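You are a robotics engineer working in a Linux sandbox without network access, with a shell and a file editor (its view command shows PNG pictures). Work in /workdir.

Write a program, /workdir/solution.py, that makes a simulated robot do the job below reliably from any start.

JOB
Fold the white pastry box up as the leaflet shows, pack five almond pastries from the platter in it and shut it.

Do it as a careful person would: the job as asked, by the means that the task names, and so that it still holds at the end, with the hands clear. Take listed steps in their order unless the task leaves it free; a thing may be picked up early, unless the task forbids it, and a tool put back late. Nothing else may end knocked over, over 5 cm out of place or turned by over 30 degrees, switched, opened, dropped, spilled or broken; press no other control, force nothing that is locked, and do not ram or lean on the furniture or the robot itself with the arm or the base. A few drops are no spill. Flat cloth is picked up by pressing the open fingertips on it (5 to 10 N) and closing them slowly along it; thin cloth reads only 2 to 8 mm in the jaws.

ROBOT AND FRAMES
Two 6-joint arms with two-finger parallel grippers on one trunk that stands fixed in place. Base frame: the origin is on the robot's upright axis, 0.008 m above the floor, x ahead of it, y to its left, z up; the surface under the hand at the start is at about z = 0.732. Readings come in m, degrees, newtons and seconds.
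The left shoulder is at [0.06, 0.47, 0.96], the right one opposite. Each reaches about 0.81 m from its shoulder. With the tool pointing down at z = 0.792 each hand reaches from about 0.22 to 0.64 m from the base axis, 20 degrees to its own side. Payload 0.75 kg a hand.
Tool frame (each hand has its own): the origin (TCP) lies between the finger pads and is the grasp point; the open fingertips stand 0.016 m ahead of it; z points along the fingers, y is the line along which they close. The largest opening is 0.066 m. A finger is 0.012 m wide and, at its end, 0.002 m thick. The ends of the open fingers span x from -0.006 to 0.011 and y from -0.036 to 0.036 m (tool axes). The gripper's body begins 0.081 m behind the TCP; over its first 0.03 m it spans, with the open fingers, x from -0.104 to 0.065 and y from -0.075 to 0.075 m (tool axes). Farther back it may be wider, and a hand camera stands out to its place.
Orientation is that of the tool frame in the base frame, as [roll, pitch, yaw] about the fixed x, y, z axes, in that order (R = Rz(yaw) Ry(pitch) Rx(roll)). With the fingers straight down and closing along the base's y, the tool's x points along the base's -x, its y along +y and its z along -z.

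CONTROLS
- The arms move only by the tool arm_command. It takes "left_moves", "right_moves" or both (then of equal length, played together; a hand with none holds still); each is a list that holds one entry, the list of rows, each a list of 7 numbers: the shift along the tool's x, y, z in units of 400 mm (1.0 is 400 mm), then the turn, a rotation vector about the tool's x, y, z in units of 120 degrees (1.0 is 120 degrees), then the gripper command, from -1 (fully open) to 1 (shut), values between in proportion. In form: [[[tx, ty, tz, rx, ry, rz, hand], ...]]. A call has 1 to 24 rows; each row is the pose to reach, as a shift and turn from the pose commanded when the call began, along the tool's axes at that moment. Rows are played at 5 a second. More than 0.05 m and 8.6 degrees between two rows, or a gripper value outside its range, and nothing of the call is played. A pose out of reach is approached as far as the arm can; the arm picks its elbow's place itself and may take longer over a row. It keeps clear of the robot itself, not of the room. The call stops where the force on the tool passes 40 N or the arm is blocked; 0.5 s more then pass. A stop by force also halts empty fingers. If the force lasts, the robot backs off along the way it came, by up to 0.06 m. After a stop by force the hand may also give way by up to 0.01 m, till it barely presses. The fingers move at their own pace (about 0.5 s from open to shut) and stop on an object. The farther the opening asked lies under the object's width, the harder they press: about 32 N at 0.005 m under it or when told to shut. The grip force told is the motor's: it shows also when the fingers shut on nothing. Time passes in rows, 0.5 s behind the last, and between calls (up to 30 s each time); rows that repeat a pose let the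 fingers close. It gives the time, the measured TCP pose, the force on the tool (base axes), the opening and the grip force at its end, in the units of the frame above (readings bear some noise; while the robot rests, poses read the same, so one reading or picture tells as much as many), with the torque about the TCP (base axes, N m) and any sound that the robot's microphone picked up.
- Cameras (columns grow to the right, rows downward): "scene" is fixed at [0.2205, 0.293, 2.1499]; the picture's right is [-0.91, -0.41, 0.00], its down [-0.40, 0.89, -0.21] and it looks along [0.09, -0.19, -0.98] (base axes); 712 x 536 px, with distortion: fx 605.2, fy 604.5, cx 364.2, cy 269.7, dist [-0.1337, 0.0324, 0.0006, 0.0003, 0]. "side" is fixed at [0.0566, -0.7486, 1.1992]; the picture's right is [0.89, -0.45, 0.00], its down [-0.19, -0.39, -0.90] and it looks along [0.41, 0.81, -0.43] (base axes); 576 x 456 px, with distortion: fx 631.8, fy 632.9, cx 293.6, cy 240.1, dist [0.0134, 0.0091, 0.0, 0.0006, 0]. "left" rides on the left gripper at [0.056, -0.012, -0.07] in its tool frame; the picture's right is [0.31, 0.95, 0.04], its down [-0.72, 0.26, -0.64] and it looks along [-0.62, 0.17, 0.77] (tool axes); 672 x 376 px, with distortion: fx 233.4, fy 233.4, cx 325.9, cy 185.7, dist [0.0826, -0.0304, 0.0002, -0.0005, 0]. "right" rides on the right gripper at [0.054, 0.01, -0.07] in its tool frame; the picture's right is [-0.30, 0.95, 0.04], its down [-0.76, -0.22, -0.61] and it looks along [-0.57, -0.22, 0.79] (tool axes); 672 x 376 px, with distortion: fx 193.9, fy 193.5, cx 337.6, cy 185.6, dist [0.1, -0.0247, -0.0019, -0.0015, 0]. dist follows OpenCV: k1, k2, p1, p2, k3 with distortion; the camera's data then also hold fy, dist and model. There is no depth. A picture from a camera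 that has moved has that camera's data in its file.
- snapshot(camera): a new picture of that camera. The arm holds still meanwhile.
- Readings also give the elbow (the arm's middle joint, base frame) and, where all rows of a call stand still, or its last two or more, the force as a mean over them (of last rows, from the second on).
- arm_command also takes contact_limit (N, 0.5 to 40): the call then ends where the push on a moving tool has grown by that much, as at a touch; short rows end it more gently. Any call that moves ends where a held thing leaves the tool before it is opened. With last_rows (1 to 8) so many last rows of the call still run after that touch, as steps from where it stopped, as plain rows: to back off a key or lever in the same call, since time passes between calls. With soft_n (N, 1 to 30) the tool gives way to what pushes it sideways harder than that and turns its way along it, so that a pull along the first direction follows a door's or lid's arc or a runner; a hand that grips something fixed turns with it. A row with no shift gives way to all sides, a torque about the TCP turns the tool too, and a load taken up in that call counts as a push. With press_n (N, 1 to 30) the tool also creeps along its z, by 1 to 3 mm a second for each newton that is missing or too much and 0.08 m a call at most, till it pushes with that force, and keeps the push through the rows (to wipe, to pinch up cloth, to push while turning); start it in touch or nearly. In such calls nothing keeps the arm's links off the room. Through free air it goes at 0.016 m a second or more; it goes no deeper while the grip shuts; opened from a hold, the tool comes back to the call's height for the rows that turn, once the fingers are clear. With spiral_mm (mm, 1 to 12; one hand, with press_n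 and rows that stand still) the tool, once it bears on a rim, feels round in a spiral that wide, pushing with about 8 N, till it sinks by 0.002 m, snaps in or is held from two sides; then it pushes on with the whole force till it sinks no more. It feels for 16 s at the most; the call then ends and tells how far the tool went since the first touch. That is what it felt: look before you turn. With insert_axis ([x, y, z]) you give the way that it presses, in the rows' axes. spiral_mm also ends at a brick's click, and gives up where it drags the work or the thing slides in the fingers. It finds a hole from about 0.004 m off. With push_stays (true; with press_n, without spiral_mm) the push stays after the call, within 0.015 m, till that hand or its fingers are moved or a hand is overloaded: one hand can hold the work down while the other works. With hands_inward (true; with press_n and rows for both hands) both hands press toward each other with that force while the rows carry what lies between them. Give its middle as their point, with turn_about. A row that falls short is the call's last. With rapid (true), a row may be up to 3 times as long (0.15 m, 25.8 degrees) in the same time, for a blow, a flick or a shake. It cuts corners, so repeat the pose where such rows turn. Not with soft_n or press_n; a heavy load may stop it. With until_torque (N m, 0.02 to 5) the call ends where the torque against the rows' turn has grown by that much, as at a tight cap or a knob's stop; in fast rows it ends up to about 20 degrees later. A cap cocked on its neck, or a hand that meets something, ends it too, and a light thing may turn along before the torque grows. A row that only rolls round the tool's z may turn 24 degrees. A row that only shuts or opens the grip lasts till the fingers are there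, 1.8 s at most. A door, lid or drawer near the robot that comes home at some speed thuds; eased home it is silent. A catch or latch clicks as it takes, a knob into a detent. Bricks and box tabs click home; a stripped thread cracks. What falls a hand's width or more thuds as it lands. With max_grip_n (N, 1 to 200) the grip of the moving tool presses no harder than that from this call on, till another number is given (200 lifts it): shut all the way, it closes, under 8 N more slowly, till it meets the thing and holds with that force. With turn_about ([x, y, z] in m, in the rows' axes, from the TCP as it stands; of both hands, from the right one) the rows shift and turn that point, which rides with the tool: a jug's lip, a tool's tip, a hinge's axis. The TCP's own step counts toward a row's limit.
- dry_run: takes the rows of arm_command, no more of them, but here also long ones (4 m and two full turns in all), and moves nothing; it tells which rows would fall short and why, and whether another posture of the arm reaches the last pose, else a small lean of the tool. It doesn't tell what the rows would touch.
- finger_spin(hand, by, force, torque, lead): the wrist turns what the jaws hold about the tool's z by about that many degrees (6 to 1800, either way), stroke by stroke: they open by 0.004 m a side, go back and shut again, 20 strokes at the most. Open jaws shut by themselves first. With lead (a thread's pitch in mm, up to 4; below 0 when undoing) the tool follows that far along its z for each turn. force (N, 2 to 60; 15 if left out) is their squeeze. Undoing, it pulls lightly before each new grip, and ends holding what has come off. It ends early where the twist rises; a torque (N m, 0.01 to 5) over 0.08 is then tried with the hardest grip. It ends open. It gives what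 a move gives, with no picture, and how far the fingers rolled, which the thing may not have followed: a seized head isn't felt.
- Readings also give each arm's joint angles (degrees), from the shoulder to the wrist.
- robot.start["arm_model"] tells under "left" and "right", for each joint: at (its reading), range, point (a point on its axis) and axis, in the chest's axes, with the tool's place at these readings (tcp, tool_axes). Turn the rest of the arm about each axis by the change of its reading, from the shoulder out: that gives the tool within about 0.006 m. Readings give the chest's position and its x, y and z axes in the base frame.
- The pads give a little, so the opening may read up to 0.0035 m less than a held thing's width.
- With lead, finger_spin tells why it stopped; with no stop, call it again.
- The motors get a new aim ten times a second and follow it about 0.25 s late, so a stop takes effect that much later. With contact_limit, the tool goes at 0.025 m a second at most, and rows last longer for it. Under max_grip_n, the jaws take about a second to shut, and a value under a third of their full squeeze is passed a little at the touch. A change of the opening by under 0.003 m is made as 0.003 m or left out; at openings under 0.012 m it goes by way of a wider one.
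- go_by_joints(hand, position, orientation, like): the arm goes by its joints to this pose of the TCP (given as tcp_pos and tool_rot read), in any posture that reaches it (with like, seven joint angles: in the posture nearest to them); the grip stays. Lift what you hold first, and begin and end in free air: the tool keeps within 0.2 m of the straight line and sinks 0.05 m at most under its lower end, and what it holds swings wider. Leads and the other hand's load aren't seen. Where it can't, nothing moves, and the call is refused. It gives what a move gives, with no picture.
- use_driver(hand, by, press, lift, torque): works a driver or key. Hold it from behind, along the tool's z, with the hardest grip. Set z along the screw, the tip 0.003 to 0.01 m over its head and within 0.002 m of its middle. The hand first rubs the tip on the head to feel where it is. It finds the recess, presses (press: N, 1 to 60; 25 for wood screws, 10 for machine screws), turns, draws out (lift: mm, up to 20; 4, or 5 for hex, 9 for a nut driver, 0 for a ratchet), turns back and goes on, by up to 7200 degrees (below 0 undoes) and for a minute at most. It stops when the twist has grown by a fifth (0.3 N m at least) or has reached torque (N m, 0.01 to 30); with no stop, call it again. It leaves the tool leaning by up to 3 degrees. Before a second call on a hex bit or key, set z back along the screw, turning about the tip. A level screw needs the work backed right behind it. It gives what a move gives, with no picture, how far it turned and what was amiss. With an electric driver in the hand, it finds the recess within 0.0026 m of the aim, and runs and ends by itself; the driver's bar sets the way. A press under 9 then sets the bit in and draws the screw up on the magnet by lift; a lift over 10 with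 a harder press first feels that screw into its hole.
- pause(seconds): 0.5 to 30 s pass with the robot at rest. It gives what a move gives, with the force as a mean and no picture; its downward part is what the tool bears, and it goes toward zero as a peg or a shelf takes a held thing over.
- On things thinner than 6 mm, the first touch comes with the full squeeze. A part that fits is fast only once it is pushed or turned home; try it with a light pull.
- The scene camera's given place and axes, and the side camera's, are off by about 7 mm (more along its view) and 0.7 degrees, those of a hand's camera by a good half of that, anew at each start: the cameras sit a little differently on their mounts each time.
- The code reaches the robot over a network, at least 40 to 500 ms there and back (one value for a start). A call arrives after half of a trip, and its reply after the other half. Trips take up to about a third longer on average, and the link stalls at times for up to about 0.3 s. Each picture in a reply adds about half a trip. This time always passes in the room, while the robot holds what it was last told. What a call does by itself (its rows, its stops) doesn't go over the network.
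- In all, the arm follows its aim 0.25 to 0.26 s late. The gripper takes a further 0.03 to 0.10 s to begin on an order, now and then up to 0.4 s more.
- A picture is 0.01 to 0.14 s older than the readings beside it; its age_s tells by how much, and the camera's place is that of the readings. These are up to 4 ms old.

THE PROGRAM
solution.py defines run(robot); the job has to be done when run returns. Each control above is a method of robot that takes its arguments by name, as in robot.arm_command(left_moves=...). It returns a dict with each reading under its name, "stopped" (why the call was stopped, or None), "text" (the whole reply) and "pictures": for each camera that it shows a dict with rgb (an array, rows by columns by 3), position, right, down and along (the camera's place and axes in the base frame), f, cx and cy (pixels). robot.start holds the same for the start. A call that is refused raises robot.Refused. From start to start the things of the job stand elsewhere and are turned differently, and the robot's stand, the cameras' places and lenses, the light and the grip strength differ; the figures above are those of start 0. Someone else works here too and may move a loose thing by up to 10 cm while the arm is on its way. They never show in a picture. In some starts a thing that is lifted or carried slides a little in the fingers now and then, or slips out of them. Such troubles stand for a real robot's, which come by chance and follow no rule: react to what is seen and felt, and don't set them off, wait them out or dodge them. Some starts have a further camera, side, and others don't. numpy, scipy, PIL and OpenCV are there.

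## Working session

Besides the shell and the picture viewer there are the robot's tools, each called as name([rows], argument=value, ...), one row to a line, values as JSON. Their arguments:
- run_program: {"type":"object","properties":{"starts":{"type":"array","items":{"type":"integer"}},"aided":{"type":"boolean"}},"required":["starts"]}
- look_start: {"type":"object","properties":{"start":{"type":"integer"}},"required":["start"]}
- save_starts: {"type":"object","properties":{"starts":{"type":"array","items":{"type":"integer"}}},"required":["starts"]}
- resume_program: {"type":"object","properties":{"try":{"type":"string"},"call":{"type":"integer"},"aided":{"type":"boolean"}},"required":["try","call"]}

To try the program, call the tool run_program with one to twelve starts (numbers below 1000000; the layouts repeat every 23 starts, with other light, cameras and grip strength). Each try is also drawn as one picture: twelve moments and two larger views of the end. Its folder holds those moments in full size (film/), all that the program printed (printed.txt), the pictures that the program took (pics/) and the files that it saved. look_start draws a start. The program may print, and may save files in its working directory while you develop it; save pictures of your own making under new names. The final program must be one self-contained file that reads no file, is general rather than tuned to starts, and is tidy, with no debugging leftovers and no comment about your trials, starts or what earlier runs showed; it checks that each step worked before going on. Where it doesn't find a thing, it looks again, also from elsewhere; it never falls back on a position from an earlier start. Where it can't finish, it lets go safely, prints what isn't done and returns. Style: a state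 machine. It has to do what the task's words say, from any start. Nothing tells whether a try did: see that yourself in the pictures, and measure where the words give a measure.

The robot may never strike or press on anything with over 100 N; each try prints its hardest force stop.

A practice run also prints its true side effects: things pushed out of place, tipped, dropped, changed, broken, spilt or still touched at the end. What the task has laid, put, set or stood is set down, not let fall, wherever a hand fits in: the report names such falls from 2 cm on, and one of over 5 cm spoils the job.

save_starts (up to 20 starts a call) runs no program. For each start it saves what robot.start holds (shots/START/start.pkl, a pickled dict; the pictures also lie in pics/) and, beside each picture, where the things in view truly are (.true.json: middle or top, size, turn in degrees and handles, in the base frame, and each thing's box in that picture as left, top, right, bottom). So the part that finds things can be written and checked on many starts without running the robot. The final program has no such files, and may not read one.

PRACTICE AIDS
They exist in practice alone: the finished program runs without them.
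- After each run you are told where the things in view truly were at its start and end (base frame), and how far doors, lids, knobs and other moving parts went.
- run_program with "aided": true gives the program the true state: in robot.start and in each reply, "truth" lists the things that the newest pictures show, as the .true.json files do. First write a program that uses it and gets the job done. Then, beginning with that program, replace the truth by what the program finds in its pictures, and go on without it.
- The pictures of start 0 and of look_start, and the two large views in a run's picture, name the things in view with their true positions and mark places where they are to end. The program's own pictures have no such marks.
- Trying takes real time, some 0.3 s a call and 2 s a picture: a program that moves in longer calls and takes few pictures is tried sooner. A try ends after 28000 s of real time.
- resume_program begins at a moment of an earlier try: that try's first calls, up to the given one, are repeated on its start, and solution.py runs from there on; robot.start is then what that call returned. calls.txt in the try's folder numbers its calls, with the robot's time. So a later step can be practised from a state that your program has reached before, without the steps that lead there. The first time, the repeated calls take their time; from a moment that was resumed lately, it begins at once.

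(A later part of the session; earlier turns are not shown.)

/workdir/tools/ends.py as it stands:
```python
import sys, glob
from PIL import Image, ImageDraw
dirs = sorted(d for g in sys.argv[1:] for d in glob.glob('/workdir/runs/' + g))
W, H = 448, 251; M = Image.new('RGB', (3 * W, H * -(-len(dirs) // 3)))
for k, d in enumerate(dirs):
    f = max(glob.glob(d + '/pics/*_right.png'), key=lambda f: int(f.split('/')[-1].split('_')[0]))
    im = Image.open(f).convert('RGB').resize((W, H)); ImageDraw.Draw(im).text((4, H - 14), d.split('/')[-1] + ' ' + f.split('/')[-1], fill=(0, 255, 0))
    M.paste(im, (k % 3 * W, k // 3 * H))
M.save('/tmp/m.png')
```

run_program(starts=[276,277,278,279,280,281,282,283,284,285,286,287])

```text
start 276: the program ran to its end; ended at 2028 s after 835 calls; force stops 0; side effects: none; picture: runs/091_start276/film.png
truly, at the start (base frame, m): white pastry box middle [0.383, 0.141, 0.733], turned 4.0 degrees; almond pastry middle [0.38, -0.292, 0.748], turned 89.0 degrees; white pastry box inside top [0.383, 0.143, 0.735], turned 4.0 degrees; almond pastry middle [0.617, -0.201, 0.748], turned -63.0 degrees; almond pastry middle [0.546, -0.241, 0.748], turned -82.0 degrees; almond pastry middle [0.492, -0.282, 0.748], turned -80.0 degrees; almond pastry middle [0.43, -0.302, 0.748], turned -100.0 degrees; white pastry box front wall middle [0.391, 0.025, 0.733], turned to -0.0 degrees (shut 90.0, open 0.0); white pastry box wall top middle [0.392, -0.003, 0.733], turned to -0.0 degrees (shut 90.0, open 0.0); white pastry box inner wall middle [0.394, -0.03, 0.733], turned to -0.0 degrees (shut 90.0, open 0.0); white pastry box left front ear middle [0.255, 0.015, 0.733], turned to -0.0 degrees (shut 90.0, open 0.0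); white pastry box left side middle [0.247, 0.132, 0.733], turned to 0.0 degrees (shut 90.0, open 0.0); white pastry box right front ear middle [0.526, 0.033, 0.733], turned to -0.0 degrees (shut 90.0, open 0.0); white pastry box right side middle [0.519, 0.15, 0.733], turned to 0.0 degrees (shut 90.0, open 0.0); platter middle [0.496, -0.267, 0.736], turned 110.0 degrees; white pastry box back wall middle [0.375, 0.257, 0.733], turned to -0.0 degrees (shut 90.0, open 0.0)
truly, at the end (base frame, m): white pastry box middle [0.379, 0.058, 0.733], turned 4.0 degrees; almond pastry middle [0.373, 0.118, 0.747], turned 3.0 degrees; white pastry box inside top [0.379, 0.06, 0.735], turned 4.0 degrees; almond pastry middle [0.447, 0.044, 0.747], turned -85.0 degrees; almond pastry middle [0.405, 0.042, 0.747], turned -85.0 degrees; almond pastry middle [0.358, 0.042, 0.747], turned -85.0 degrees; almond pastry middle [0.314, 0.033, 0.747], turned 94.0 degrees
truly, parts that move: white pastry box front wall turns from 90 (shut) to 0 (open) degrees: -0 at the start, -0.6 to 90.5 on the way, 89.4 at the end; white pastry box wall top turns from 90 (shut) to 0 (open) degrees: -0 at the start, -0.1 to 106.2 on the way, 92.9 at the end; white pastry box inner wall turns from 90 (shut) to 0 (open) degrees: -0 at the start, -0 to 108.5 on the way, 86.2 at the end; white pastry box left front ear turns from 90 (shut) to 0 (open) degrees: -0 at the start, -71.1 to 147 on the way, 89.6 at the end; white pastry box left side turns from 90 (shut) to 0 (open) degrees: 0 at the start, 0 to 160 on the way, 90.3 at the end; white pastry box right front ear turns from 90 (shut) to 0 (open) degrees: -0 at the start, -64.9 to 141.3 on the way, 89.6 at the end; white pastry box right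 side turns from 90 (shut) to 0 (open) degrees: 0 at the start, 0 to 158.6 on the way, 90.2 at the end; white pastry box back wall turns from 90 (shut) to 0 (open) degrees: -0 at the start, -5.9 to 90.5 on the way, 87.5 at the end
While packing the pastries: the box has been moved

start 277: the program ran to its end; ended at 2262 s after 1065 calls; force stops 0; side effects: none; picture: runs/091_start277/film.png
truly, at the start (base frame, m): white pastry box middle [0.389, 0.234, 0.751], turned 9.0 degrees; almond pastry middle [0.504, -0.157, 0.766], turned 141.0 degrees; white pastry box inside top [0.389, 0.235, 0.752], turned 9.0 degrees; almond pastry middle [0.466, -0.205, 0.766], turned -28.0 degrees; almond pastry middle [0.434, -0.263, 0.766], turned -18.0 degrees; almond pastry middle [0.56, -0.036, 0.766], turned 153.0 degrees; almond pastry middle [0.527, -0.095, 0.766], turned 141.0 degrees; platter middle [0.493, -0.161, 0.755], turned -34.0 degrees; white pastry box inner wall middle [0.416, 0.064, 0.751], turned to -0.0 degrees (shut 90.0, open 0.0); white pastry box wall top middle [0.412, 0.091, 0.751], turned to -0.0 degrees (shut 90.0, open 0.0); white pastry box left front ear middle [0.273, 0.096, 0.751], turned to -0.0 degrees (shut 90.0, open 0.0); white pastry box left side middle [0.255, 0.212, 0.751], turned to 0.0 degrees (shut 90.0, open 0.0); white pastry box front wall middle [0.407, 0.119, 0.751], turned to -0.0 degrees (shut 90.0, open 0.0); white pastry box right front ear middle [0.542, 0.139, 0.751], turned to -0.0 degrees (shut 90.0, open 0.0); white pastry box left back ear middle [0.237, 0.327, 0.751], turned to 0.0 degrees (shut 90.0, open 0.0); white pastry box back wall middle [0.371, 0.348, 0.751], turned to -0.0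 degrees (shut 90.0, open 0.0)
truly, at the end (base frame, m): white pastry box middle [0.369, 0.087, 0.751], turned 7.0 degrees; almond pastry middle [0.363, 0.147, 0.765], turned -173.0 degrees; white pastry box inside top [0.369, 0.089, 0.752], turned 7.0 degrees; almond pastry middle [0.429, -0.025, 0.765], turned 1.0 degrees; almond pastry middle [0.44, 0.075, 0.765], turned 97.0 degrees; almond pastry middle [0.393, 0.071, 0.765], turned -83.0 degrees; almond pastry middle [0.348, 0.063, 0.765], turned -83.0 degrees
truly, parts that move: white pastry box inner wall turns from 90 (shut) to 0 (open) degrees: -0 at the start, -0 to 108.9 on the way, 87.7 at the end; white pastry box wall top turns from 90 (shut) to 0 (open) degrees: -0 at the start, -0.1 to 105.7 on the way, 91.4 at the end; white pastry box left front ear turns from 90 (shut) to 0 (open) degrees: -0 at the start, -63.5 to 150.8 on the way, 89.6 at the end; white pastry box left side turns from 90 (shut) to 0 (open) degrees: 0 at the start, 0 to 157.7 on the way, 90 at the end; white pastry box front wall turns from 90 (shut) to 0 (open) degrees: -0 at the start, -1 to 90.5 on the way, 89.4 at the end; white pastry box right front ear turns from 90 (shut) to 0 (open) degrees: -0 at the start, -53.2 to 143.6 on the way, 89.6 at the end; white pastry box left back ear turns from 90 (shut) to 0 (open) degrees: 0 at the start, -63.8 to 151 on the way, 90 at the end; white pastry box back wall turns from 90 (shut) to 0 (open) degrees: -0 at the start, -7.2 to 90.5 on the way, 41.2 at the end
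While packing the pastries: stopped in row 13 (right hand): the held thing left the tool; the commanded pose is now the measured one
While packing the pastries: the box has been moved
While packing the pastries: no further pastry is in sight and in reach
While packing the pastries: no further pastry is in sight and in reach
While packing the pastries: no further pastry is in sight and in reach
While packing the pastries: no further pastry is in sight and in reach
While packing the pastries: no further pastry is in sight and in reach
While packing the pastries: no further pastry is in sight and in reach
While packing the pastries: no further pastry is in sight and in reach
While packing the pastries: no further pastry is in sight and in reach
While packing the pastries: no further pastry is in sight and in reach
While packing the pastries: no further pastry is in sight and in reach
While packing the pastries: no further pastry is in sight and in reach
While packing the pastries: no further pastry is in sight and in reach
While packing the pastries: no further pastry is in sight and in reach
While packing the pastries: no further pastry is in sight and in reach
While packing the pastries: no further pastry is in sight and in reach
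While packing the pastries: no further pastry is in sight and in reach
While packing the pastries: no further pastry is in sight and in reach
Not done: packing the pastries, shutting the box

start 278: the program ran to its end; ended at 1464 s after 695 calls; force stops 0; side effects: none; picture: runs/091_start278/film.png
truly, at the start (base frame, m): white pastry box middle [0.411, 0.2, 0.741], turned 0.0 degrees; almond pastry middle [0.442, -0.242, 0.756], turned -24.0 degrees; white pastry box inside top [0.411, 0.201, 0.743], turned 0.0 degrees; almond pastry middle [0.414, -0.311, 0.756], turned 137.0 degrees; almond pastry middle [0.486, -0.195, 0.756], turned -28.0 degrees; almond pastry middle [0.548, -0.107, 0.756], turned -23.0 degrees; almond pastry middle [0.532, -0.158, 0.756], turned 157.0 degrees; platter middle [0.49, -0.202, 0.745], turned 145.0 degrees; white pastry box front wall middle [0.41, 0.083, 0.741], turned to -0.0 degrees (shut 90.0, open 0.0); white pastry box left front ear middle [0.274, 0.083, 0.741], turned to -0.0 degrees (shut 90.0, open 0.0); white pastry box wall top middle [0.41, 0.055, 0.741], turned to -0.0 degrees (shut 90.0, open 0.0); white pastry box inner wall middle [0.41, 0.028, 0.741], turned to -0.0 degrees (shut 90.0, open 0.0); white pastry box left side middle [0.275, 0.201, 0.741], turned to 0.0 degrees (shut 90.0, open 0.0); white pastry box right front ear middle [0.546, 0.081, 0.741], turned to -0.0 degrees (shut 90.0, open 0.0); white pastry box right side middle [0.547, 0.198, 0.741], turned to 0.0 degrees (shut 90.0, open 0.0); white pastry box left back ear middle [0.276, 0.316, 0.741], turned to 0.0 degrees (shut 90.0, open 0.0)
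truly, at the end (base frame, m): white pastry box middle [0.382, 0.063, 0.741], turned 3.0 degrees; almond pastry middle [0.382, 0.127, 0.754], turned -1.0 degrees; white pastry box inside top [0.382, 0.065, 0.743], turned 3.0 degrees; almond pastry middle [0.45, 0.052, 0.754], turned -86.0 degrees; almond pastry middle [0.406, 0.044, 0.754], turned -86.0 degrees; almond pastry middle [0.361, 0.037, 0.754], turned -87.0 degrees; almond pastry middle [0.317, 0.038, 0.754], turned 93.0 degrees
truly, parts that move: white pastry box front wall turns from 90 (shut) to 0 (open) degrees: -0 at the start, -0.8 to 90.6 on the way, 89.4 at the end; white pastry box left front ear turns from 90 (shut) to 0 (open) degrees: -0 at the start, -71.9 to 147.5 on the way, 89.6 at the end; white pastry box wall top turns from 90 (shut) to 0 (open) degrees: -0 at the start, -0.1 to 107 on the way, 91.5 at the end; white pastry box inner wall turns from 90 (shut) to 0 (open) degrees: -0 at the start, -0 to 109.5 on the way, 87.7 at the end; white pastry box left side turns from 90 (shut) to 0 (open) degrees: 0 at the start, 0 to 160.3 on the way, 90.4 at the end; white pastry box right front ear turns from 90 (shut) to 0 (open) degrees: -0 at the start, -72 to 143.3 on the way, 89.6 at the end; white pastry box right side turns from 90 (shut) to 0 (open) degrees: 0 at the start, 0 to 160.5 on the way, 90.4 at the end; white pastry box left back ear turns from 90 (shut) to 0 (open) degrees: 0 at the start, -72.3 to 149.8 on the way, 89.5 at the end

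start 279: the program ran to its end; ended at 1618 s after 724 calls; force stops 0; side effects: none; picture: runs/091_start279/film.png
truly, at the start (base frame, m): white pastry box middle [0.468, 0.231, 0.737], turned 21.0 degrees; almond pastry middle [0.402, -0.125, 0.752], turned -94.0 degrees; white pastry box inside top [0.468, 0.232, 0.738], turned 21.0 degrees; almond pastry middle [0.475, -0.137, 0.752], turned -106.0 degrees; almond pastry middle [0.592, -0.171, 0.752], turned 74.0 degrees; almond pastry middle [0.346, -0.122, 0.752], turned -92.0 degrees; almond pastry middle [0.527, -0.162, 0.752], turned -97.0 degrees; white pastry box left side middle [0.342, 0.181, 0.737], turned to 0.0 degrees (shut 90.0, open 0.0); white pastry box left front ear middle [0.384, 0.072, 0.737], turned to -0.0 degrees (shut 90.0, open 0.0); white pastry box front wall middle [0.511, 0.122, 0.737], turned to 0.0 degrees (shut 90.0, open 0.0); white pastry box wall top middle [0.521, 0.097, 0.737], turned to 0.0 degrees (shut 90.0, open 0.0); white pastry box inner wall middle [0.531, 0.071, 0.737], turned to 0.0 degrees (shut 90.0, open 0.0); white pastry box left back ear middle [0.3, 0.289, 0.737], turned to 0.0 degrees (shut 90.0, open 0.0); white pastry box back wall middle [0.426, 0.339, 0.737], turned to -0.0 degrees (shut 90.0, open 0.0); white pastry box right side middle [0.595, 0.28, 0.737], turned to 0.0 degrees (shut 90.0, open 0.0); white pastry box right front ear middle [0.638, 0.171, 0.737], turned to -0.0 degrees (shut 90.0, open 0.0)
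truly, at the end (base frame, m): white pastry box middle [0.375, 0.063, 0.737], turned 3.0 degrees; almond pastry middle [0.373, 0.126, 0.75], turned 4.0 degrees; white pastry box inside top [0.375, 0.065, 0.738], turned 3.0 degrees; almond pastry middle [0.442, 0.048, 0.75], turned -86.0 degrees; almond pastry middle [0.397, 0.046, 0.75], turned -87.0 degrees; almond pastry middle [0.352, 0.048, 0.75], turned -87.0 degrees; almond pastry middle [0.308, 0.042, 0.75], turned -87.0 degrees
truly, parts that move: white pastry box left side turns from 90 (shut) to 0 (open) degrees: 0 at the start, 0 to 160 on the way, 90.1 at the end; white pastry box left front ear turns from 90 (shut) to 0 (open) degrees: -0 at the start, -71 to 150.6 on the way, 89.6 at the end; white pastry box front wall turns from 90 (shut) to 0 (open) degrees: 0 at the start, -1 to 90.6 on the way, 89.4 at the end; white pastry box wall top turns from 90 (shut) to 0 (open) degrees: 0 at the start, -0.1 to 109.3 on the way, 93.1 at the end; white pastry box inner wall turns from 90 (shut) to 0 (open) degrees: 0 at the start, 0 to 109.9 on the way, 86.1 at the end; white pastry box left back ear turns from 90 (shut) to 0 (open) degrees: 0 at the start, -71.3 to 154.8 on the way, 89.4 at the end; white pastry box back wall turns from 90 (shut) to 0 (open) degrees: -0 at the start, -2.9 to 90.5 on the way, 87.5 at the end; white pastry box right side turns from 90 (shut) to 0 (open) degrees: 0 at the start, -0.1 to 160.5 on the way, 90.1 at the end

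start 280: the program ran to its end; ended at 1682 s after 746 calls; force stops 1, the hardest at 40 N; side effects: none; picture: runs/091_start280/film.png
truly, at the start (base frame, m): white pastry box middle [0.452, 0.27, 0.733], turned 10.0 degrees; almond pastry middle [0.478, -0.143, 0.747], turned 58.0 degrees; white pastry box inside top [0.451, 0.271, 0.734], turned 10.0 degrees; almond pastry middle [0.671, -0.212, 0.747], turned 77.0 degrees; almond pastry middle [0.619, -0.17, 0.747], turned 65.0 degrees; almond pastry middle [0.431, -0.094, 0.747], turned 61.0 degrees; almond pastry middle [0.552, -0.142, 0.747], turned -106.0 degrees; white pastry box left front ear middle [0.338, 0.13, 0.733], turned to -0.0 degrees (shut 90.0, open 0.0); white pastry box left side middle [0.318, 0.246, 0.733], turned to 0.0 degrees (shut 90.0, open 0.0); white pastry box front wall middle [0.472, 0.155, 0.733], turned to -0.0 degrees (shut 90.0, open 0.0); white pastry box wall top middle [0.477, 0.128, 0.733], turned to -0.0 degrees (shut 90.0, open 0.0); white pastry box inner wall middle [0.482, 0.101, 0.733], turned to -0.0 degrees (shut 90.0, open 0.0); white pastry box left back ear middle [0.298, 0.36, 0.733], turned to 0.0 degrees (shut 90.0, open 0.0); white pastry box back wall middle [0.431, 0.384, 0.733], turned to -0.0 degrees (shut 90.0, open 0.0); white pastry box right front ear middle [0.606, 0.178, 0.733], turned to -0.0 degrees (shut 90.0, open 0.0); white pastry box right side middle [0.586, 0.293, 0.733], turned to 0.0 degrees (shut 90.0, open 0.0)
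truly, at the end (base frame, m): white pastry box middle [0.373, 0.074, 0.733], turned 8.0 degrees; almond pastry middle [0.363, 0.138, 0.746], turned 9.0 degrees; white pastry box inside top [0.373, 0.075, 0.734], turned 8.0 degrees; almond pastry middle [0.444, 0.064, 0.746], turned 98.0 degrees; almond pastry middle [0.396, 0.056, 0.746], turned -82.0 degrees; almond pastry middle [0.353, 0.051, 0.746], turned -82.0 degrees; almond pastry middle [0.309, 0.043, 0.746], turned 98.0 degrees
truly, parts that move: white pastry box left front ear turns from 90 (shut) to 0 (open) degrees: -0 at the start, -73.9 to 152 on the way, 89.6 at the end; white pastry box left side turns from 90 (shut) to 0 (open) degrees: 0 at the start, 0 to 160.9 on the way, 90.5 at the end; white pastry box front wall turns from 90 (shut) to 0 (open) degrees: -0 at the start, -0.5 to 90.6 on the way, 89.4 at the end; white pastry box wall top turns from 90 (shut) to 0 (open) degrees: -0 at the start, -0.1 to 104.9 on the way, 91.5 at the end; white pastry box inner wall turns from 90 (shut) to 0 (open) degrees: -0 at the start, -0 to 110.2 on the way, 87.7 at the end; white pastry box left back ear turns from 90 (shut) to 0 (open) degrees: 0 at the start, -74.3 to 151.8 on the way, 89.5 at the end; white pastry box back wall turns from 90 (shut) to 0 (open) degrees: -0 at the start, -1.9 to 90.5 on the way, 87.5 at the end; white pastry box right front ear turns from 90 (shut) to 0 (open) degrees: -0 at the start, -74.7 to 143.4 on the way, 89.6 at the end
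While locking the inner wall: stopped in row 2 (left hand): the force on the tool passed its limit at 40 N (the readings are from after the stop); the commanded pose is now the measured one

start 281: the program ran to its end; ended at 1600 s after 722 calls; force stops 0; side effects: none; picture: runs/091_start281/film.png
truly, at the start (base frame, m): white pastry box middle [0.445, 0.221, 0.751], turned -2.0 degrees; almond pastry middle [0.448, -0.207, 0.766], turned 11.0 degrees; white pastry box inside top [0.445, 0.223, 0.752], turned -2.0 degrees; almond pastry middle [0.435, -0.314, 0.766], turned -165.0 degrees; almond pastry middle [0.426, -0.142, 0.766], turned -3.0 degrees; almond pastry middle [0.435, -0.075, 0.766], turned 173.0 degrees; almond pastry middle [0.454, -0.255, 0.766], turned -166.0 degrees; white pastry box left front ear middle [0.305, 0.108, 0.751], turned to -0.0 degrees (shut 90.0, open 0.0); white pastry box left side middle [0.309, 0.225, 0.751], turned to 0.0 degrees (shut 90.0, open 0.0); white pastry box wall top middle [0.44, 0.077, 0.751], turned to -0.0 degrees (shut 90.0, open 0.0); white pastry box front wall middle [0.441, 0.105, 0.751], turned to -0.0 degrees (shut 90.0, open 0.0); platter middle [0.445, -0.207, 0.755], turned 4.0 degrees; white pastry box inner wall middle [0.439, 0.05, 0.751], turned to -0.0 degrees (shut 90.0, open 0.0); white pastry box left back ear middle [0.313, 0.341, 0.751], turned to 0.0 degrees (shut 90.0, open 0.0); white pastry box right front ear middle [0.577, 0.099, 0.751], turned to -0.0 degrees (shut 90.0, open 0.0); white pastry box back wall middle [0.449, 0.337, 0.751], turned to -0.0 degrees (shut 90.0, open 0.0)
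truly, at the end (base frame, m): white pastry box middle [0.392, 0.044, 0.751], turned 4.0 degrees; almond pastry middle [0.391, 0.108, 0.765], turned -176.0 degrees; white pastry box inside top [0.392, 0.046, 0.752], turned 4.0 degrees; almond pastry middle [0.461, 0.03, 0.765], turned -87.0 degrees; almond pastry middle [0.415, 0.026, 0.765], turned -87.0 degrees; almond pastry middle [0.372, 0.026, 0.765], turned -86.0 degrees; almond pastry middle [0.329, 0.021, 0.765], turned -86.0 degrees
truly, parts that move: white pastry box left front ear turns from 90 (shut) to 0 (open) degrees: -0 at the start, -69.7 to 150.1 on the way, 89.6 at the end; white pastry box left side turns from 90 (shut) to 0 (open) degrees: 0 at the start, -0.1 to 159.6 on the way, 90 at the end; white pastry box wall top turns from 90 (shut) to 0 (open) degrees: -0 at the start, -0.1 to 103.8 on the way, 91 at the end; white pastry box front wall turns from 90 (shut) to 0 (open) degrees: -0 at the start, -1 to 90.6 on the way, 89.4 at the end; white pastry box inner wall turns from 90 (shut) to 0 (open) degrees: -0 at the start, -0 to 108.8 on the way, 88.1 at the end; white pastry box left back ear turns from 90 (shut) to 0 (open) degrees: 0 at the start, -70.1 to 152.8 on the way, 89.4 at the end; white pastry box right front ear turns from 90 (shut) to 0 (open) degrees: -0 at the start, -75.4 to 145.1 on the way, 89.6 at the end; white pastry box back wall turns from 90 (shut) to 0 (open) degrees: -0 at the start, -4.2 to 90.5 on the way, 87.5 at the end
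While packing the pastries: stopped in row 8 (left hand): the held thing left the tool; the commanded pose is now the measured one

start 282: the program ran to its end; ended at 1739 s after 731 calls; force stops 0; side effects: none; picture: runs/091_start282/film.png
truly, at the start (base frame, m): white pastry box middle [0.418, 0.186, 0.738], turned 16.0 degrees; almond pastry middle [0.377, -0.111, 0.751], turned 67.0 degrees; white pastry box inside top [0.417, 0.188, 0.739], turned 16.0 degrees; almond pastry middle [0.448, -0.142, 0.751], turned 63.0 degrees; almond pastry middle [0.552, -0.229, 0.751], turned -116.0 degrees; almond pastry middle [0.49, -0.187, 0.751], turned 72.0 degrees; almond pastry middle [0.611, -0.239, 0.751], turned 53.0 degrees; white pastry box left side middle [0.287, 0.149, 0.738], turned to 0.0 degrees (shut 90.0, open 0.0); white pastry box left front ear middle [0.319, 0.036, 0.738], turned to -0.0 degrees (shut 90.0, open 0.0); white pastry box front wall middle [0.449, 0.075, 0.738], turned to -0.0 degrees (shut 90.0, open 0.0); white pastry box wall top middle [0.457, 0.048, 0.738], turned to -0.0 degrees (shut 90.0, open 0.0); platter middle [0.491, -0.184, 0.741], turned -115.0 degrees; white pastry box left back ear middle [0.255, 0.261, 0.738], turned to 0.0 degrees (shut 90.0, open 0.0); white pastry box inner wall middle [0.465, 0.021, 0.738], turned to -0.0 degrees (shut 90.0, open 0.0); white pastry box back wall middle [0.386, 0.298, 0.738], turned to -0.0 degrees (shut 90.0, open 0.0); white pastry box right side middle [0.549, 0.224, 0.738], turned to 0.0 degrees (shut 90.0, open 0.0)
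truly, at the end (base frame, m): white pastry box middle [0.376, 0.072, 0.738], turned 7.0 degrees; almond pastry middle [0.373, 0.133, 0.75], turned 6.0 degrees; white pastry box inside top [0.376, 0.074, 0.739], turned 7.0 degrees; almond pastry middle [0.444, 0.061, 0.75], turned -83.0 degrees; almond pastry middle [0.4, 0.053, 0.75], turned 97.0 degrees; almond pastry middle [0.357, 0.044, 0.75], turned -83.0 degrees; almond pastry middle [0.311, 0.043, 0.75], turned 96.0 degrees
truly, parts that move: white pastry box left side turns from 90 (shut) to 0 (open) degrees: 0 at the start, -0.1 to 160.8 on the way, 90 at the end; white pastry box left front ear turns from 90 (shut) to 0 (open) degrees: -0 at the start, -73.5 to 152.4 on the way, 89.6 at the end; white pastry box front wall turns from 90 (shut) to 0 (open) degrees: -0 at the start, -2.6 to 90.5 on the way, 89.4 at the end; white pastry box wall top turns from 90 (shut) to 0 (open) degrees: -0 at the start, -0.1 to 101.6 on the way, 91.2 at the end; white pastry box left back ear turns from 90 (shut) to 0 (open) degrees: 0 at the start, -73.9 to 156.7 on the way, 89.4 at the end; white pastry box inner wall turns from 90 (shut) to 0 (open) degrees: -0 at the start, -0 to 110.4 on the way, 87.9 at the end; white pastry box back wall turns from 90 (shut) to 0 (open) degrees: -0 at the start, -3.1 to 90.5 on the way, 87.5 at the end; white pastry box right side turns from 90 (shut) to 0 (open) degrees: 0 at the start, -0.1 to 159.9 on the way, 90.3 at the end

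start 283: the program ran to its end; ended at 1732 s after 811 calls; force stops 1, the hardest at 40 N; side effects: none; picture: runs/091_start283/film.png
truly, at the start (base frame, m): white pastry box middle [0.444, 0.232, 0.741], turned 12.0 degrees; almond pastry middle [0.62, -0.166, 0.755], turned -108.0 degrees; white pastry box inside top [0.444, 0.234, 0.742], turned 12.0 degrees; almond pastry middle [0.498, -0.151, 0.755], turned -117.0 degrees; almond pastry middle [0.568, -0.132, 0.755], turned 87.0 degrees; almond pastry middle [0.445, -0.142, 0.755], turned 66.0 degrees; almond pastry middle [0.679, -0.165, 0.755], turned 59.0 degrees; white pastry box left side middle [0.311, 0.203, 0.741], turned to 0.0 degrees (shut 90.0, open 0.0); white pastry box left front ear middle [0.336, 0.088, 0.741], turned to -0.0 degrees (shut 90.0, open 0.0); white pastry box front wall middle [0.469, 0.118, 0.741], turned to -0.0 degrees (shut 90.0, open 0.0); white pastry box wall top middle [0.475, 0.091, 0.741], turned to -0.0 degrees (shut 90.0, open 0.0); white pastry box left back ear middle [0.287, 0.316, 0.741], turned to 0.0 degrees (shut 90.0, open 0.0); white pastry box back wall middle [0.42, 0.346, 0.741], turned to -0.0 degrees (shut 90.0, open 0.0); white pastry box inner wall middle [0.481, 0.064, 0.741], turned to -0.0 degrees (shut 90.0, open 0.0); white pastry box right side middle [0.578, 0.261, 0.741], turned to 0.0 degrees (shut 90.0, open 0.0); white pastry box right front ear middle [0.602, 0.146, 0.741], turned to -0.0 degrees (shut 90.0, open 0.0)
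truly, at the end (base frame, m): white pastry box middle [0.421, 0.061, 0.741], turned 1.0 degrees; almond pastry middle [0.412, 0.121, 0.754], turned 1.0 degrees; white pastry box inside top [0.421, 0.062, 0.742], turned 1.0 degrees; almond pastry middle [0.487, 0.041, 0.754], turned -90.0 degrees; almond pastry middle [0.443, 0.042, 0.754], turned 91.0 degrees; almond pastry middle [0.397, 0.044, 0.754], turned -90.0 degrees; almond pastry middle [0.354, 0.043, 0.754], turned 90.0 degrees
truly, parts that move: white pastry box left side turns from 90 (shut) to 0 (open) degrees: 0 at the start, -0.1 to 159.6 on the way, 90.6 at the end; white pastry box left front ear turns from 90 (shut) to 0 (open) degrees: -0 at the start, -69.7 to 151.9 on the way, 89.6 at the end; white pastry box front wall turns from 90 (shut) to 0 (open) degrees: -0 at the start, -1.6 to 90.5 on the way, 89.4 at the end; white pastry box wall top turns from 90 (shut) to 0 (open) degrees: -0 at the start, -0.1 to 105.8 on the way, 92.9 at the end; white pastry box left back ear turns from 90 (shut) to 0 (open) degrees: 0 at the start, -70.1 to 154 on the way, 89.5 at the end; white pastry box back wall turns from 90 (shut) to 0 (open) degrees: -0 at the start, -2.9 to 90.5 on the way, 87.5 at the end; white pastry box inner wall turns from 90 (shut) to 0 (open) degrees: -0 at the start, -0 to 110.1 on the way, 86.2 at the end; white pastry box right side turns from 90 (shut) to 0 (open) degrees: 0 at the start, -0.1 to 160.4 on the way, 89.9 at the end
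While folding the sides up: stopped in row 13 (left hand): the force on the tool passed its limit at 40 N (the readings are from after the stop); the commanded pose is now the measured one

start 284: the program ran to its end; ended at 1751 s after 818 calls; force stops 1, the hardest at 40 N; side effects: none; picture: runs/091_start284/film.png
truly, at the start (base frame, m): white pastry box middle [0.39, 0.177, 0.749], turned 17.0 degrees; almond pastry middle [0.583, -0.17, 0.762], turned -109.0 degrees; white pastry box inside top [0.389, 0.179, 0.75], turned 17.0 degrees; almond pastry middle [0.518, -0.147, 0.762], turned -82.0 degrees; almond pastry middle [0.457, -0.174, 0.762], turned 90.0 degrees; almond pastry middle [0.406, -0.147, 0.762], turned -87.0 degrees; almond pastry middle [0.327, -0.132, 0.762], turned 90.0 degrees; white pastry box left side middle [0.259, 0.138, 0.749], turned to 0.0 degrees (shut 90.0, open 0.0); white pastry box left front ear middle [0.293, 0.025, 0.749], turned to -0.0 degrees (shut 90.0, open 0.0); white pastry box front wall middle [0.423, 0.066, 0.749], turned to -0.0 degrees (shut 90.0, open 0.0); white pastry box left back ear middle [0.226, 0.248, 0.749], turned to 0.0 degrees (shut 90.0, open 0.0); white pastry box wall top middle [0.431, 0.039, 0.749], turned to -0.0 degrees (shut 90.0, open 0.0); white pastry box back wall middle [0.356, 0.288, 0.749], turned to -0.0 degrees (shut 90.0, open 0.0); white pastry box inner wall middle [0.439, 0.013, 0.749], turned to -0.0 degrees (shut 90.0, open 0.0); white pastry box right side middle [0.52, 0.216, 0.749], turned to 0.0 degrees (shut 90.0, open 0.0); white pastry box right front ear middle [0.554, 0.104, 0.749], turned to -0.0 degrees (shut 90.0, open 0.0)
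truly, at the end (base frame, m): white pastry box middle [0.356, 0.075, 0.749], turned 2.0 degrees; almond pastry middle [0.361, 0.138, 0.761], turned 180.0 degrees; white pastry box inside top [0.356, 0.077, 0.75], turned 2.0 degrees; almond pastry middle [0.422, 0.057, 0.761], turned -88.0 degrees; almond pastry middle [0.377, 0.063, 0.761], turned 92.0 degrees; almond pastry middle [0.333, 0.064, 0.761], turned -88.0 degrees; almond pastry middle [0.289, 0.067, 0.761], turned 92.0 degrees
truly, parts that move: white pastry box left side turns from 90 (shut) to 0 (open) degrees: 0 at the start, 0 to 160.7 on the way, 90.1 at the end; white pastry box left front ear turns from 90 (shut) to 0 (open) degrees: -0 at the start, -73.1 to 151.6 on the way, 89.6 at the end; white pastry box front wall turns from 90 (shut) to 0 (open) degrees: -0 at the start, -0.9 to 90.5 on the way, 89.4 at the end; white pastry box left back ear turns from 90 (shut) to 0 (open) degrees: 0 at the start, -73.5 to 152.8 on the way, 89.4 at the end; white pastry box wall top turns from 90 (shut) to 0 (open) degrees: -0 at the start, -0.1 to 102 on the way, 90.7 at the end; white pastry box back wall turns from 90 (shut) to 0 (open) degrees: -0 at the start, -2 to 90.5 on the way, 87.5 at the end; white pastry box inner wall turns from 90 (shut) to 0 (open) degrees: -0 at the start, -0 to 110.3 on the way, 88.5 at the end; white pastry box right side turns from 90 (shut) to 0 (open) degrees: 0 at the start, 0 to 160.5 on the way, 90.2 at the end
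While locking the inner wall: stopped in row 3 (left hand): the force on the tool passed its limit at 40 N (the readings are from after the stop); the commanded pose is now the measured one

start 285: the program ran to its end; ended at 1798 s after 754 calls; force stops 0; side effects: none; picture: runs/091_start285/film.png
truly, at the start (base frame, m): white pastry box middle [0.339, 0.092, 0.748], turned 8.0 degrees; almond pastry middle [0.554, -0.187, 0.763], turned -58.0 degrees; white pastry box inside top [0.338, 0.094, 0.75], turned 8.0 degrees; almond pastry middle [0.47, -0.284, 0.763], turned 137.0 degrees; almond pastry middle [0.516, -0.244, 0.763], turned -59.0 degrees; almond pastry middle [0.334, -0.388, 0.763], turned -51.0 degrees; almond pastry middle [0.392, -0.343, 0.763], turned -65.0 degrees; white pastry box front wall middle [0.355, -0.023, 0.748], turned to -0.0 degrees (shut 90.0, open 0.0); white pastry box wall top middle [0.359, -0.05, 0.748], turned to -0.0 degrees (shut 90.0, open 0.0); white pastry box inner wall middle [0.363, -0.077, 0.748], turned to -0.0 degrees (shut 90.0, open 0.0); white pastry box right front ear middle [0.49, -0.005, 0.748], turned to -0.0 degrees (shut 90.0, open 0.0); white pastry box left front ear middle [0.221, -0.043, 0.748], turned to -0.0 degrees (shut 90.0, open 0.0); white pastry box right side middle [0.473, 0.112, 0.748], turned to 0.0 degrees (shut 90.0, open 0.0); white pastry box left side middle [0.204, 0.073, 0.748], turned to 0.0 degrees (shut 90.0, open 0.0); platter middle [0.451, -0.29, 0.752], turned -49.0 degrees; white pastry box back wall middle [0.322, 0.207, 0.748], turned to -0.0 degrees (shut 90.0, open 0.0)
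truly, at the end (base frame, m): white pastry box middle [0.361, 0.081, 0.748], turned 6.0 degrees; almond pastry middle [0.356, 0.143, 0.762], turned 7.0 degrees; white pastry box inside top [0.361, 0.083, 0.75], turned 6.0 degrees; almond pastry middle [0.426, 0.074, 0.762], turned -85.0 degrees; almond pastry middle [0.384, 0.062, 0.762], turned 96.0 degrees; almond pastry middle [0.34, 0.055, 0.762], turned -84.0 degrees; almond pastry middle [0.299, 0.052, 0.762], turned -84.0 degrees
truly, parts that move: white pastry box front wall turns from 90 (shut) to 0 (open) degrees: -0 at the start, -1 to 90.5 on the way, 89.4 at the end; white pastry box wall top turns from 90 (shut) to 0 (open) degrees: -0 at the start, -0.1 to 104.4 on the way, 90.9 at the end; white pastry box inner wall turns from 90 (shut) to 0 (open) degrees: -0 at the start, -0 to 110.5 on the way, 88.2 at the end; white pastry box right front ear turns from 90 (shut) to 0 (open) degrees: -0 at the start, -74.1 to 141.6 on the way, 89.6 at the end; white pastry box left front ear turns from 90 (shut) to 0 (open) degrees: -0 at the start, -74.4 to 149.2 on the way, 89.6 at the end; white pastry box right side turns from 90 (shut) to 0 (open) degrees: 0 at the start, 0 to 161 on the way, 90.1 at the end; white pastry box left side turns from 90 (shut) to 0 (open) degrees: 0 at the start, 0 to 161.1 on the way, 90.1 at the end; white pastry box back wall turns from 90 (shut) to 0 (open) degrees: -0 at the start, -2.1 to 90.5 on the way, 87.5 at the end

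start 286: the program ran to its end; ended at 1570 s after 696 calls; force stops 0; side effects: none; picture: runs/091_start286/film.png
truly, at the start (base frame, m): white pastry box middle [0.438, 0.106, 0.743], turned 5.0 degrees; almond pastry middle [0.422, -0.235, 0.758], turned -106.0 degrees; white pastry box inside top [0.438, 0.108, 0.744], turned 5.0 degrees; almond pastry middle [0.36, -0.23, 0.758], turned 83.0 degrees; almond pastry middle [0.463, -0.273, 0.758], turned 67.0 degrees; almond pastry middle [0.596, -0.279, 0.758], turned 76.0 degrees; almond pastry middle [0.545, -0.268, 0.758], turned 74.0 degrees; white pastry box left side middle [0.302, 0.094, 0.743], turned to 0.0 degrees (shut 90.0, open 0.0); white pastry box left front ear middle [0.314, -0.023, 0.743], turned to -0.0 degrees (shut 90.0, open 0.0); white pastry box front wall middle [0.449, -0.009, 0.743], turned to -0.0 degrees (shut 90.0, open 0.0); white pastry box wall top middle [0.451, -0.037, 0.743], turned to -0.0 degrees (shut 90.0, open 0.0); white pastry box left back ear middle [0.292, 0.209, 0.743], turned to 0.0 degrees (shut 90.0, open 0.0); white pastry box inner wall middle [0.454, -0.064, 0.743], turned to -0.0 degrees (shut 90.0, open 0.0); white pastry box back wall middle [0.427, 0.222, 0.743], turned to -0.0 degrees (shut 90.0, open 0.0); white pastry box right side middle [0.574, 0.119, 0.743], turned to 0.0 degrees (shut 90.0, open 0.0); white pastry box right front ear middle [0.584, 0.002, 0.743], turned to -0.0 degrees (shut 90.0, open 0.0)
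truly, at the end (base frame, m): white pastry box middle [0.386, 0.06, 0.743], turned 6.0 degrees; almond pastry middle [0.383, 0.122, 0.757], turned 5.0 degrees; white pastry box inside top [0.386, 0.062, 0.744], turned 6.0 degrees; almond pastry middle [0.452, 0.047, 0.757], turned 96.0 degrees; almond pastry middle [0.407, 0.041, 0.757], turned -84.0 degrees; almond pastry middle [0.365, 0.038, 0.757], turned -84.0 degrees; almond pastry middle [0.322, 0.033, 0.757], turned 96.0 degrees
truly, parts that move: white pastry box left side turns from 90 (shut) to 0 (open) degrees: 0 at the start, -0.1 to 161 on the way, 90.6 at the end; white pastry box left front ear turns from 90 (shut) to 0 (open) degrees: -0 at the start, -74.2 to 154.2 on the way, 89.6 at the end; white pastry box front wall turns from 90 (shut) to 0 (open) degrees: -0 at the start, -1.1 to 90.5 on the way, 89.4 at the end; white pastry box wall top turns from 90 (shut) to 0 (open) degrees: -0 at the start, -0.1 to 101.4 on the way, 92.7 at the end; white pastry box left back ear turns from 90 (shut) to 0 (open) degrees: 0 at the start, -74.6 to 156.2 on the way, 89.5 at the end; white pastry box inner wall turns from 90 (shut) to 0 (open) degrees: -0 at the start, -0 to 110.4 on the way, 86.5 at the end; white pastry box back wall turns from 90 (shut) to 0 (open) degrees: -0 at the start, -2.1 to 90.5 on the way, 87.5 at the end; white pastry box right side turns from 90 (shut) to 0 (open) degrees: 0 at the start, 0 to 159.6 on the way, 90.1 at the end
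While packing the pastries: the pastry is not where it was

start 287: the program ran to its end; ended at 1656 s after 770 calls; force stops 0; side effects: none; picture: runs/091_start287/film.png
truly, at the start (base frame, m): white pastry box middle [0.401, 0.173, 0.734], turned 5.0 degrees; almond pastry middle [0.469, -0.163, 0.748], turned 123.0 degrees; white pastry box inside top [0.401, 0.175, 0.735], turned 5.0 degrees; almond pastry middle [0.42, -0.216, 0.748], turned 115.0 degrees; almond pastry middle [0.611, -0.041, 0.748], turned 128.0 degrees; almond pastry middle [0.574, -0.099, 0.748], turned -45.0 degrees; almond pastry middle [0.514, -0.125, 0.748], turned 137.0 degrees; white pastry box left side middle [0.265, 0.162, 0.734], turned to 0.0 degrees (shut 90.0, open 0.0); white pastry box left front ear middle [0.276, 0.045, 0.734], turned to -0.0 degrees (shut 90.0, open 0.0); white pastry box front wall middle [0.411, 0.058, 0.734], turned to -0.0 degrees (shut 90.0, open 0.0); white pastry box wall top middle [0.414, 0.03, 0.734], turned to -0.0 degrees (shut 90.0, open 0.0); white pastry box inner wall middle [0.416, 0.003, 0.734], turned to -0.0 degrees (shut 90.0, open 0.0); white pastry box left back ear middle [0.255, 0.277, 0.734], turned to 0.0 degrees (shut 90.0, open 0.0); white pastry box back wall middle [0.391, 0.289, 0.734], turned to -0.0 degrees (shut 90.0, open 0.0); platter middle [0.516, -0.138, 0.737], turned -52.0 degrees; white pastry box right side middle [0.537, 0.185, 0.734], turned to 0.0 degrees (shut 90.0, open 0.0)
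truly, at the end (base frame, m): white pastry box middle [0.366, 0.056, 0.734], turned 1.0 degrees; almond pastry middle [0.364, 0.115, 0.747], turned 1.0 degrees; white pastry box inside top [0.366, 0.058, 0.735], turned 1.0 degrees; almond pastry middle [0.433, 0.041, 0.747], turned -89.0 degrees; almond pastry middle [0.388, 0.038, 0.747], turned 91.0 degrees; almond pastry middle [0.343, 0.032, 0.747], turned 90.0 degrees; almond pastry middle [0.303, 0.039, 0.747], turned 91.0 degrees
truly, parts that move: white pastry box left side turns from 90 (shut) to 0 (open) degrees: 0 at the start, 0 to 160.1 on the way, 89.4 at the end; white pastry box left front ear turns from 90 (shut) to 0 (open) degrees: -0 at the start, -71.5 to 150.2 on the way, 89.6 at the end; white pastry box front wall turns from 90 (shut) to 0 (open) degrees: -0 at the start, -0.4 to 90.6 on the way, 89.4 at the end; white pastry box wall top turns from 90 (shut) to 0 (open) degrees: -0 at the start, -0.1 to 102.2 on the way, 91.1 at the end; white pastry box inner wall turns from 90 (shut) to 0 (open) degrees: -0 at the start, -0 to 111.3 on the way, 88.1 at the end; white pastry box left back ear turns from 90 (shut) to 0 (open) degrees: 0 at the start, -71.8 to 151.8 on the way, 89.4 at the end; white pastry box back wall turns from 90 (shut) to 0 (open) degrees: -0 at the start, -2.4 to 90.5 on the way, 87.5 at the end; white pastry box right side turns from 90 (shut) to 0 (open) degrees: 0 at the start, 0 to 161.1 on the way, 90.6 at the end
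```

```bash
cd /workdir; python3 tools/ends.py '091_*'; cat src/pack.py
```

```text
class Packer(Folder):
    """Moves the pastries into the box."""

    def __init__(self, robot):
        super().__init__(robot)
        self.pastries, self.pulled = [], np.zeros(3)

    def slots(self):
        """Places in the box, in the order of packing: one along the back wall and four side by side before it."""
        return [Pastry(self.box.pose @ frame(turn(UP, yaw), (u, v, HALF + Pastry.HEIGHT / 2)))
                for u, v, yaw in [(0, 0.058, 0)] + [(u, -0.02, 90) for u in np.linspace(0.066, -0.066, PASTRIES - 1)]]

    def plan_packing(self):
        """Tasks that stand for setting the pastries down."""
        first, far, *_, near = self.slots()
        return [Task(self.right, [F], 0.045, 30) for F in (first.hold(18), far.hold(0), near.hold(0))]

    def overhead_views(self):
        """One after another: the scene camera's view, and the right hand's steep views of the box and the platter."""
        arm = self.right
        self.park(*self.arms)
        view = self.confirm()
        self.locate_platter(view)
        yield view
        for pose in (self.box.pose, self.platter[0]):
            for slope, heading in itertools.product((85, 70, 55), range(90, -270, -30)):
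                q = self.sighting(arm, pose[:3, 3], heading, slope, 0.25, 0)
                if q is not None and self.ease(arm, [q], OPEN, self.box.blocks(), True, self.aside(arm)) == 1:
                    self.travel(arm, q)
                    self.take(self.robot.pause(seconds=0.5))
                    yield self.look(arm.name)
                    break

    def find_pastries(self):
        found, middle = [], (self.box.pose[:3, 3] + self.platter[0][:3, 3]) / 2
        for view in self.overhead_views():
            expected = [pastry for pastry in self.pastries if not any(pastry.lies_at(other) for other in found)]
            found = Crust(view, self.box, self.platter).search(found, expected, middle)
            if len(found) == PASTRIES:
                break
        self.pastries = found

    def packed(self, pastry):
        """Whether the pastry lies in the box, clear of where the wings and the flap go."""
        u, v, _ = apply(inv(self.box.pose), pastry.skin()).T
        return np.abs(u).max() < 0.101 and v.min() > -0.081 and v.max() < 0.092

    def inside(self, pastry):
        return (np.abs(apply(inv(self.box.pose), pastry.pose[:3, 3])[:2]) < (0.11, 0.1)).all()

    def free_beside(self, pastry, others):
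        """How far it is free on each side of the pastry, below 0 if its own place isn't.

        A wall counts as closer than it is, for its height.
        """
        def reach(clear):
            return np.cumprod(clear).sum() / 1000 - Pastry.WIDTH / 2

        free = []
        for side in (-1, 1):
            points = apply(pastry.pose, np.outer(side * np.arange(0, 0.14, 0.001), (0, 1, 0)))
            gaps = [reach(outside(other.pose, Pastry.HALF, points) > 0) for other in others]
            wall = reach(np.abs(outside(self.box.pose @ shift(0, 0.05, 0), (0.112, 0.137), points)) > 0.003)
            free.append(min([max(0, wall) / 3, *gaps]))
        return vec(*free)

    @staticmethod
    def tilts(free):
        """The tilts of the closing line at which the lower finger's back keeps within the free room."""
        return [tilt for tilt in (0, 10, -10, 18, -18, 26, -26)
                if abs(tilt) <= 10 or 0.002 + 0.015 * np.tan(np.radians(abs(tilt) + 24)) < free[int(tilt < 0)]]

    def plan_transfer(self, arm, n, k):
        """The best task that takes pastry n to slot k: its worth, its ease and the task."""
        pastry, others, options = self.pastries[n], self.pastries[:n] + self.pastries[n + 1:], []
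        free, level, best = self.free_beside(pastry, others), self.box.pose[2, 3] + 0.088, (-99.0, -99.0, None)
        by_rim = np.abs(outside(*self.platter, apply(pastry.pose, [(0, -0.024, 0), (0, 0.024, 0)]))) < 0.013
        room = np.clip(free / 2, 0.002, 0.008 - 0.004 * by_rim)
        for slot in (Pastry(self.slots()[k].pose @ frame(turn(UP, yaw))) for yaw in (0, 180)):
            there = self.free_beside(slot, others)
            options += [(abs(first) / 60 + abs(first - last) / 90, first, slot.rolled(last - first))
                        for first in self.tilts(free) for last in self.tilts(there)
                        if abs(first - last) <= 30 and min(there) > -0.008]
        for cost, tilt, slot in sorted(options, key=lambda option: option[0]):
            if best[0] < 0.9 - cost:
                pick, place = (thing.hold(tilt, 0.005 * by_rim) for thing in (pastry, slot))
                over = [shift((level - F[2, 3]) * UP) @ F for F in (pick, place)]
                rise = room[int(tilt < 0)] * abs(sin(tilt)) + 0.002 * by_rim.any()
                beside = shift(rise * UP) @ pick @ shift(0, (room[1] - room[0]) / 2, 0)
                task = Task(arm, [beside, pick, *over, place], Pastry.WIDTH + room.sum(), 40, -0.05 * pick[:3, 2])
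                worth, ease, _ = self.choose(task, least=0)
                best = max(best, (worth - cost, ease, task), key=lambda option: option[0])
        return best

    def next_transfer(self):
        """The task, the pastry and the slot that come next, or None.

        A slot beyond the right hand's reach is filled by the left, with a pastry that was laid in a later slot.
        """
        def place(pastry):
            slots = self.slots() if self.packed(pastry) else []
            return next((k for k, slot in enumerate(slots) if pastry.lies_at(slot)), PASTRIES)

        def urgency(n):
            pastry = self.pastries[n]
            return self.inside(pastry), np.linalg.norm(pastry.pose[:3, 3] - self.right.chain.shoulder)

        places = [place(pastry) for pastry in self.pastries]
        for n in sorted(range(len(places)), key=urgency, reverse=True):
            for k in sorted(set(range(places[n])) - set(places)):
                _, ease, task = max((self.plan_transfer(arm, n, k) for arm in self.arms), key=lambda option: option[0])
                if ease > 0.2:
                    return task, n, k

    def pull_platter(self):
        """Draw the platter nearer, because what is left on it lies out of reach."""
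        pose, half = self.platter
        laden = any(outside(pose, half, pastry.pose[:3, 3]) < 0 for pastry in self.pastries)
        if not laden or np.linalg.norm(self.pulled) > 0.1:
            raise Trouble("no further pastry is in sight and in reach")
        points = apply(pose, [(*half * xy, 0) for xy in itertools.product(np.linspace(-1, 1, 25), repeat=2)])
        for swing in (0, 20, -20, 40, -40):
            move = 0.04 * turn(UP, swing) @ unit((self.right.chain.shoulder - pose[:3, 3]) * (1, 1, 0))
            moved = points + move
            if self.backdrop.bears(moved[:, :2]).mean() > 0.85 and clearance(specks(moved), self.box.blocks()) > 0.005:
                return self.move_platter(move)
        raise Trouble("there is no room to draw the platter nearer")

    def move_platter(self, move):
        """Pinch the platter's rim where that is nearest to the right shoulder, and slide it."""
        arm, (pose, half) = self.right, self.platter
        way = apply(inv(pose), arm.chain.shoulder)[:2] / half
        across = np.eye(3)[np.abs(way).argmax()]
        point = way / np.abs(way).max() * (half - np.where(across[:2], 0.002, 0.025))
        F = pose @ frame(tool_axes(-UP, across), (*point, -0.002))
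        self.press(Task(arm, [F, shift(move) @ F], 0.036, 30), 3); self.note('rim', arm)
        self.play(Path(arm).to(gap=0, rows=5).to()); self.note('pinched', arm)
        self.check_grip(arm, "platter's rim", most=0.014)
        self.play(Path(arm).to(shift(move) @ F, step=0.005).to()); self.note('slid', arm)
        self.pulled = self.pulled + move
        self.withdraw(arm, 0.024)

    def push_off(self, side, point):
        """Slide a finger down inside a side wall, and push away the pastry that lies against it at this point."""
        H = self.box.crease(side)
        along = np.clip(apply(inv(H), point)[0], -0.055, 0.055)
        frames = [straddle(H, tip, 0, 0.036, along) for tip in (
            (-0.008, 0.04), (-0.001, 0.036), (-0.001, 0.022), (-0.007, 0.016), (-0.018, 0.014), (-0.013, 0.018))]
        path = self.approach(Task(self.left, frames, 0.036, 30, 0.04, False))
        for F in frames:
            path.to(F, rows=4)
        self.play(path); self.note('pushed', self.left)
        self.withdraw(self.left)

    def pack_one(self):
        """Bring a hand over the next pastry, look at it from there, and move it."""
        for pastry in filter(self.inside, self.pastries):
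            u = apply(inv(self.box.pose), pastry.skin())[:, 0]
            if np.abs(u).max() > 0.101:
                point = pastry.skin()[np.abs(u) > 0.098].mean(0)
                return self.push_off("far side" if u.mean() > 0 else "near side", point)
        transfer = self.next_transfer()
        if transfer is None:
            return self.pull_platter()
        task, n, k = transfer
        self.play(self.approach(task, alone=False))
        found, seen = Crust(self.look(task.arm.name), self.box, self.platter).refit(self.pastries)
        self.pastries[n] = found[n]
        task = self.plan_transfer(task.arm, n, k)[2]
        if not seen[n] or task is None:
            raise Trouble("the pastry is not where it was")
        self.note(f'slot {k} {task.arm.name} gap {task.gap:.3f} tilt {np.degrees(np.arcsin([task.frames[2][2, 1], task.frames[-1][2, 1]])).round()}')
        self.move_pastry(task)
        self.pastries[n] = self.slots()[k]

    def move_pastry(self, task):
        """Take a pastry with a light grip, carry it low over the front wall and set it down."""
        arm, (_, beside, pick, high, over, place) = task.arm, task.frames
        self.play(self.approach(task, alone=False).to(beside @ shift(0, 0, -0.008), step=0.012).to(beside, rows=3).to()); self.note('at', arm)
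        short = arm.tips[2, 3] - beside[2, 3]
        for rise in short * (short > 0.004) + vec(0.001, 0.003, 0.005):
            self.play(Path(arm).to(gap=0).to(shift(rise * UP) @ pick, rows=4).to(rows=4), max_grip_n=PASTRY_GRIP); self.note('grip', arm)
            if arm.gap < 0.0355:
                break
        self.check_grip(arm, "pastry", 0.018, 0.044)
        pick, high, over, place = (shift(rise * UP) @ F for F in (pick, high, over, place))
        self.play(Path(arm).to(high, step=0.015).to(over, step=0.03).to(), carrying=True); self.note('carried', arm)
        try:
            self.confirm()
        except Trouble:
            self.set_down(arm, high, pick)
            raise
        self.set_down(arm, over, place)

    def set_down(self, arm, over, place):
        self.play(Path(arm).to(over, step=0.03), carrying=True)
        self.check_grip(arm, "pastry", 0.018, 0.044)
        self.play(Path(arm).to(shift(0.008 * UP) @ place, step=0.012).to(place, rows=3).to(), carrying=True); self.note('down', arm)
        self.play(Path(arm).to(gap=arm.gap + 0.007).to(rows=3), max_grip_n=FULL_GRIP)
        self.play(Path(arm).to(place @ shift(0, 0, -0.02), step=0.007).to(over, step=0.02))
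```

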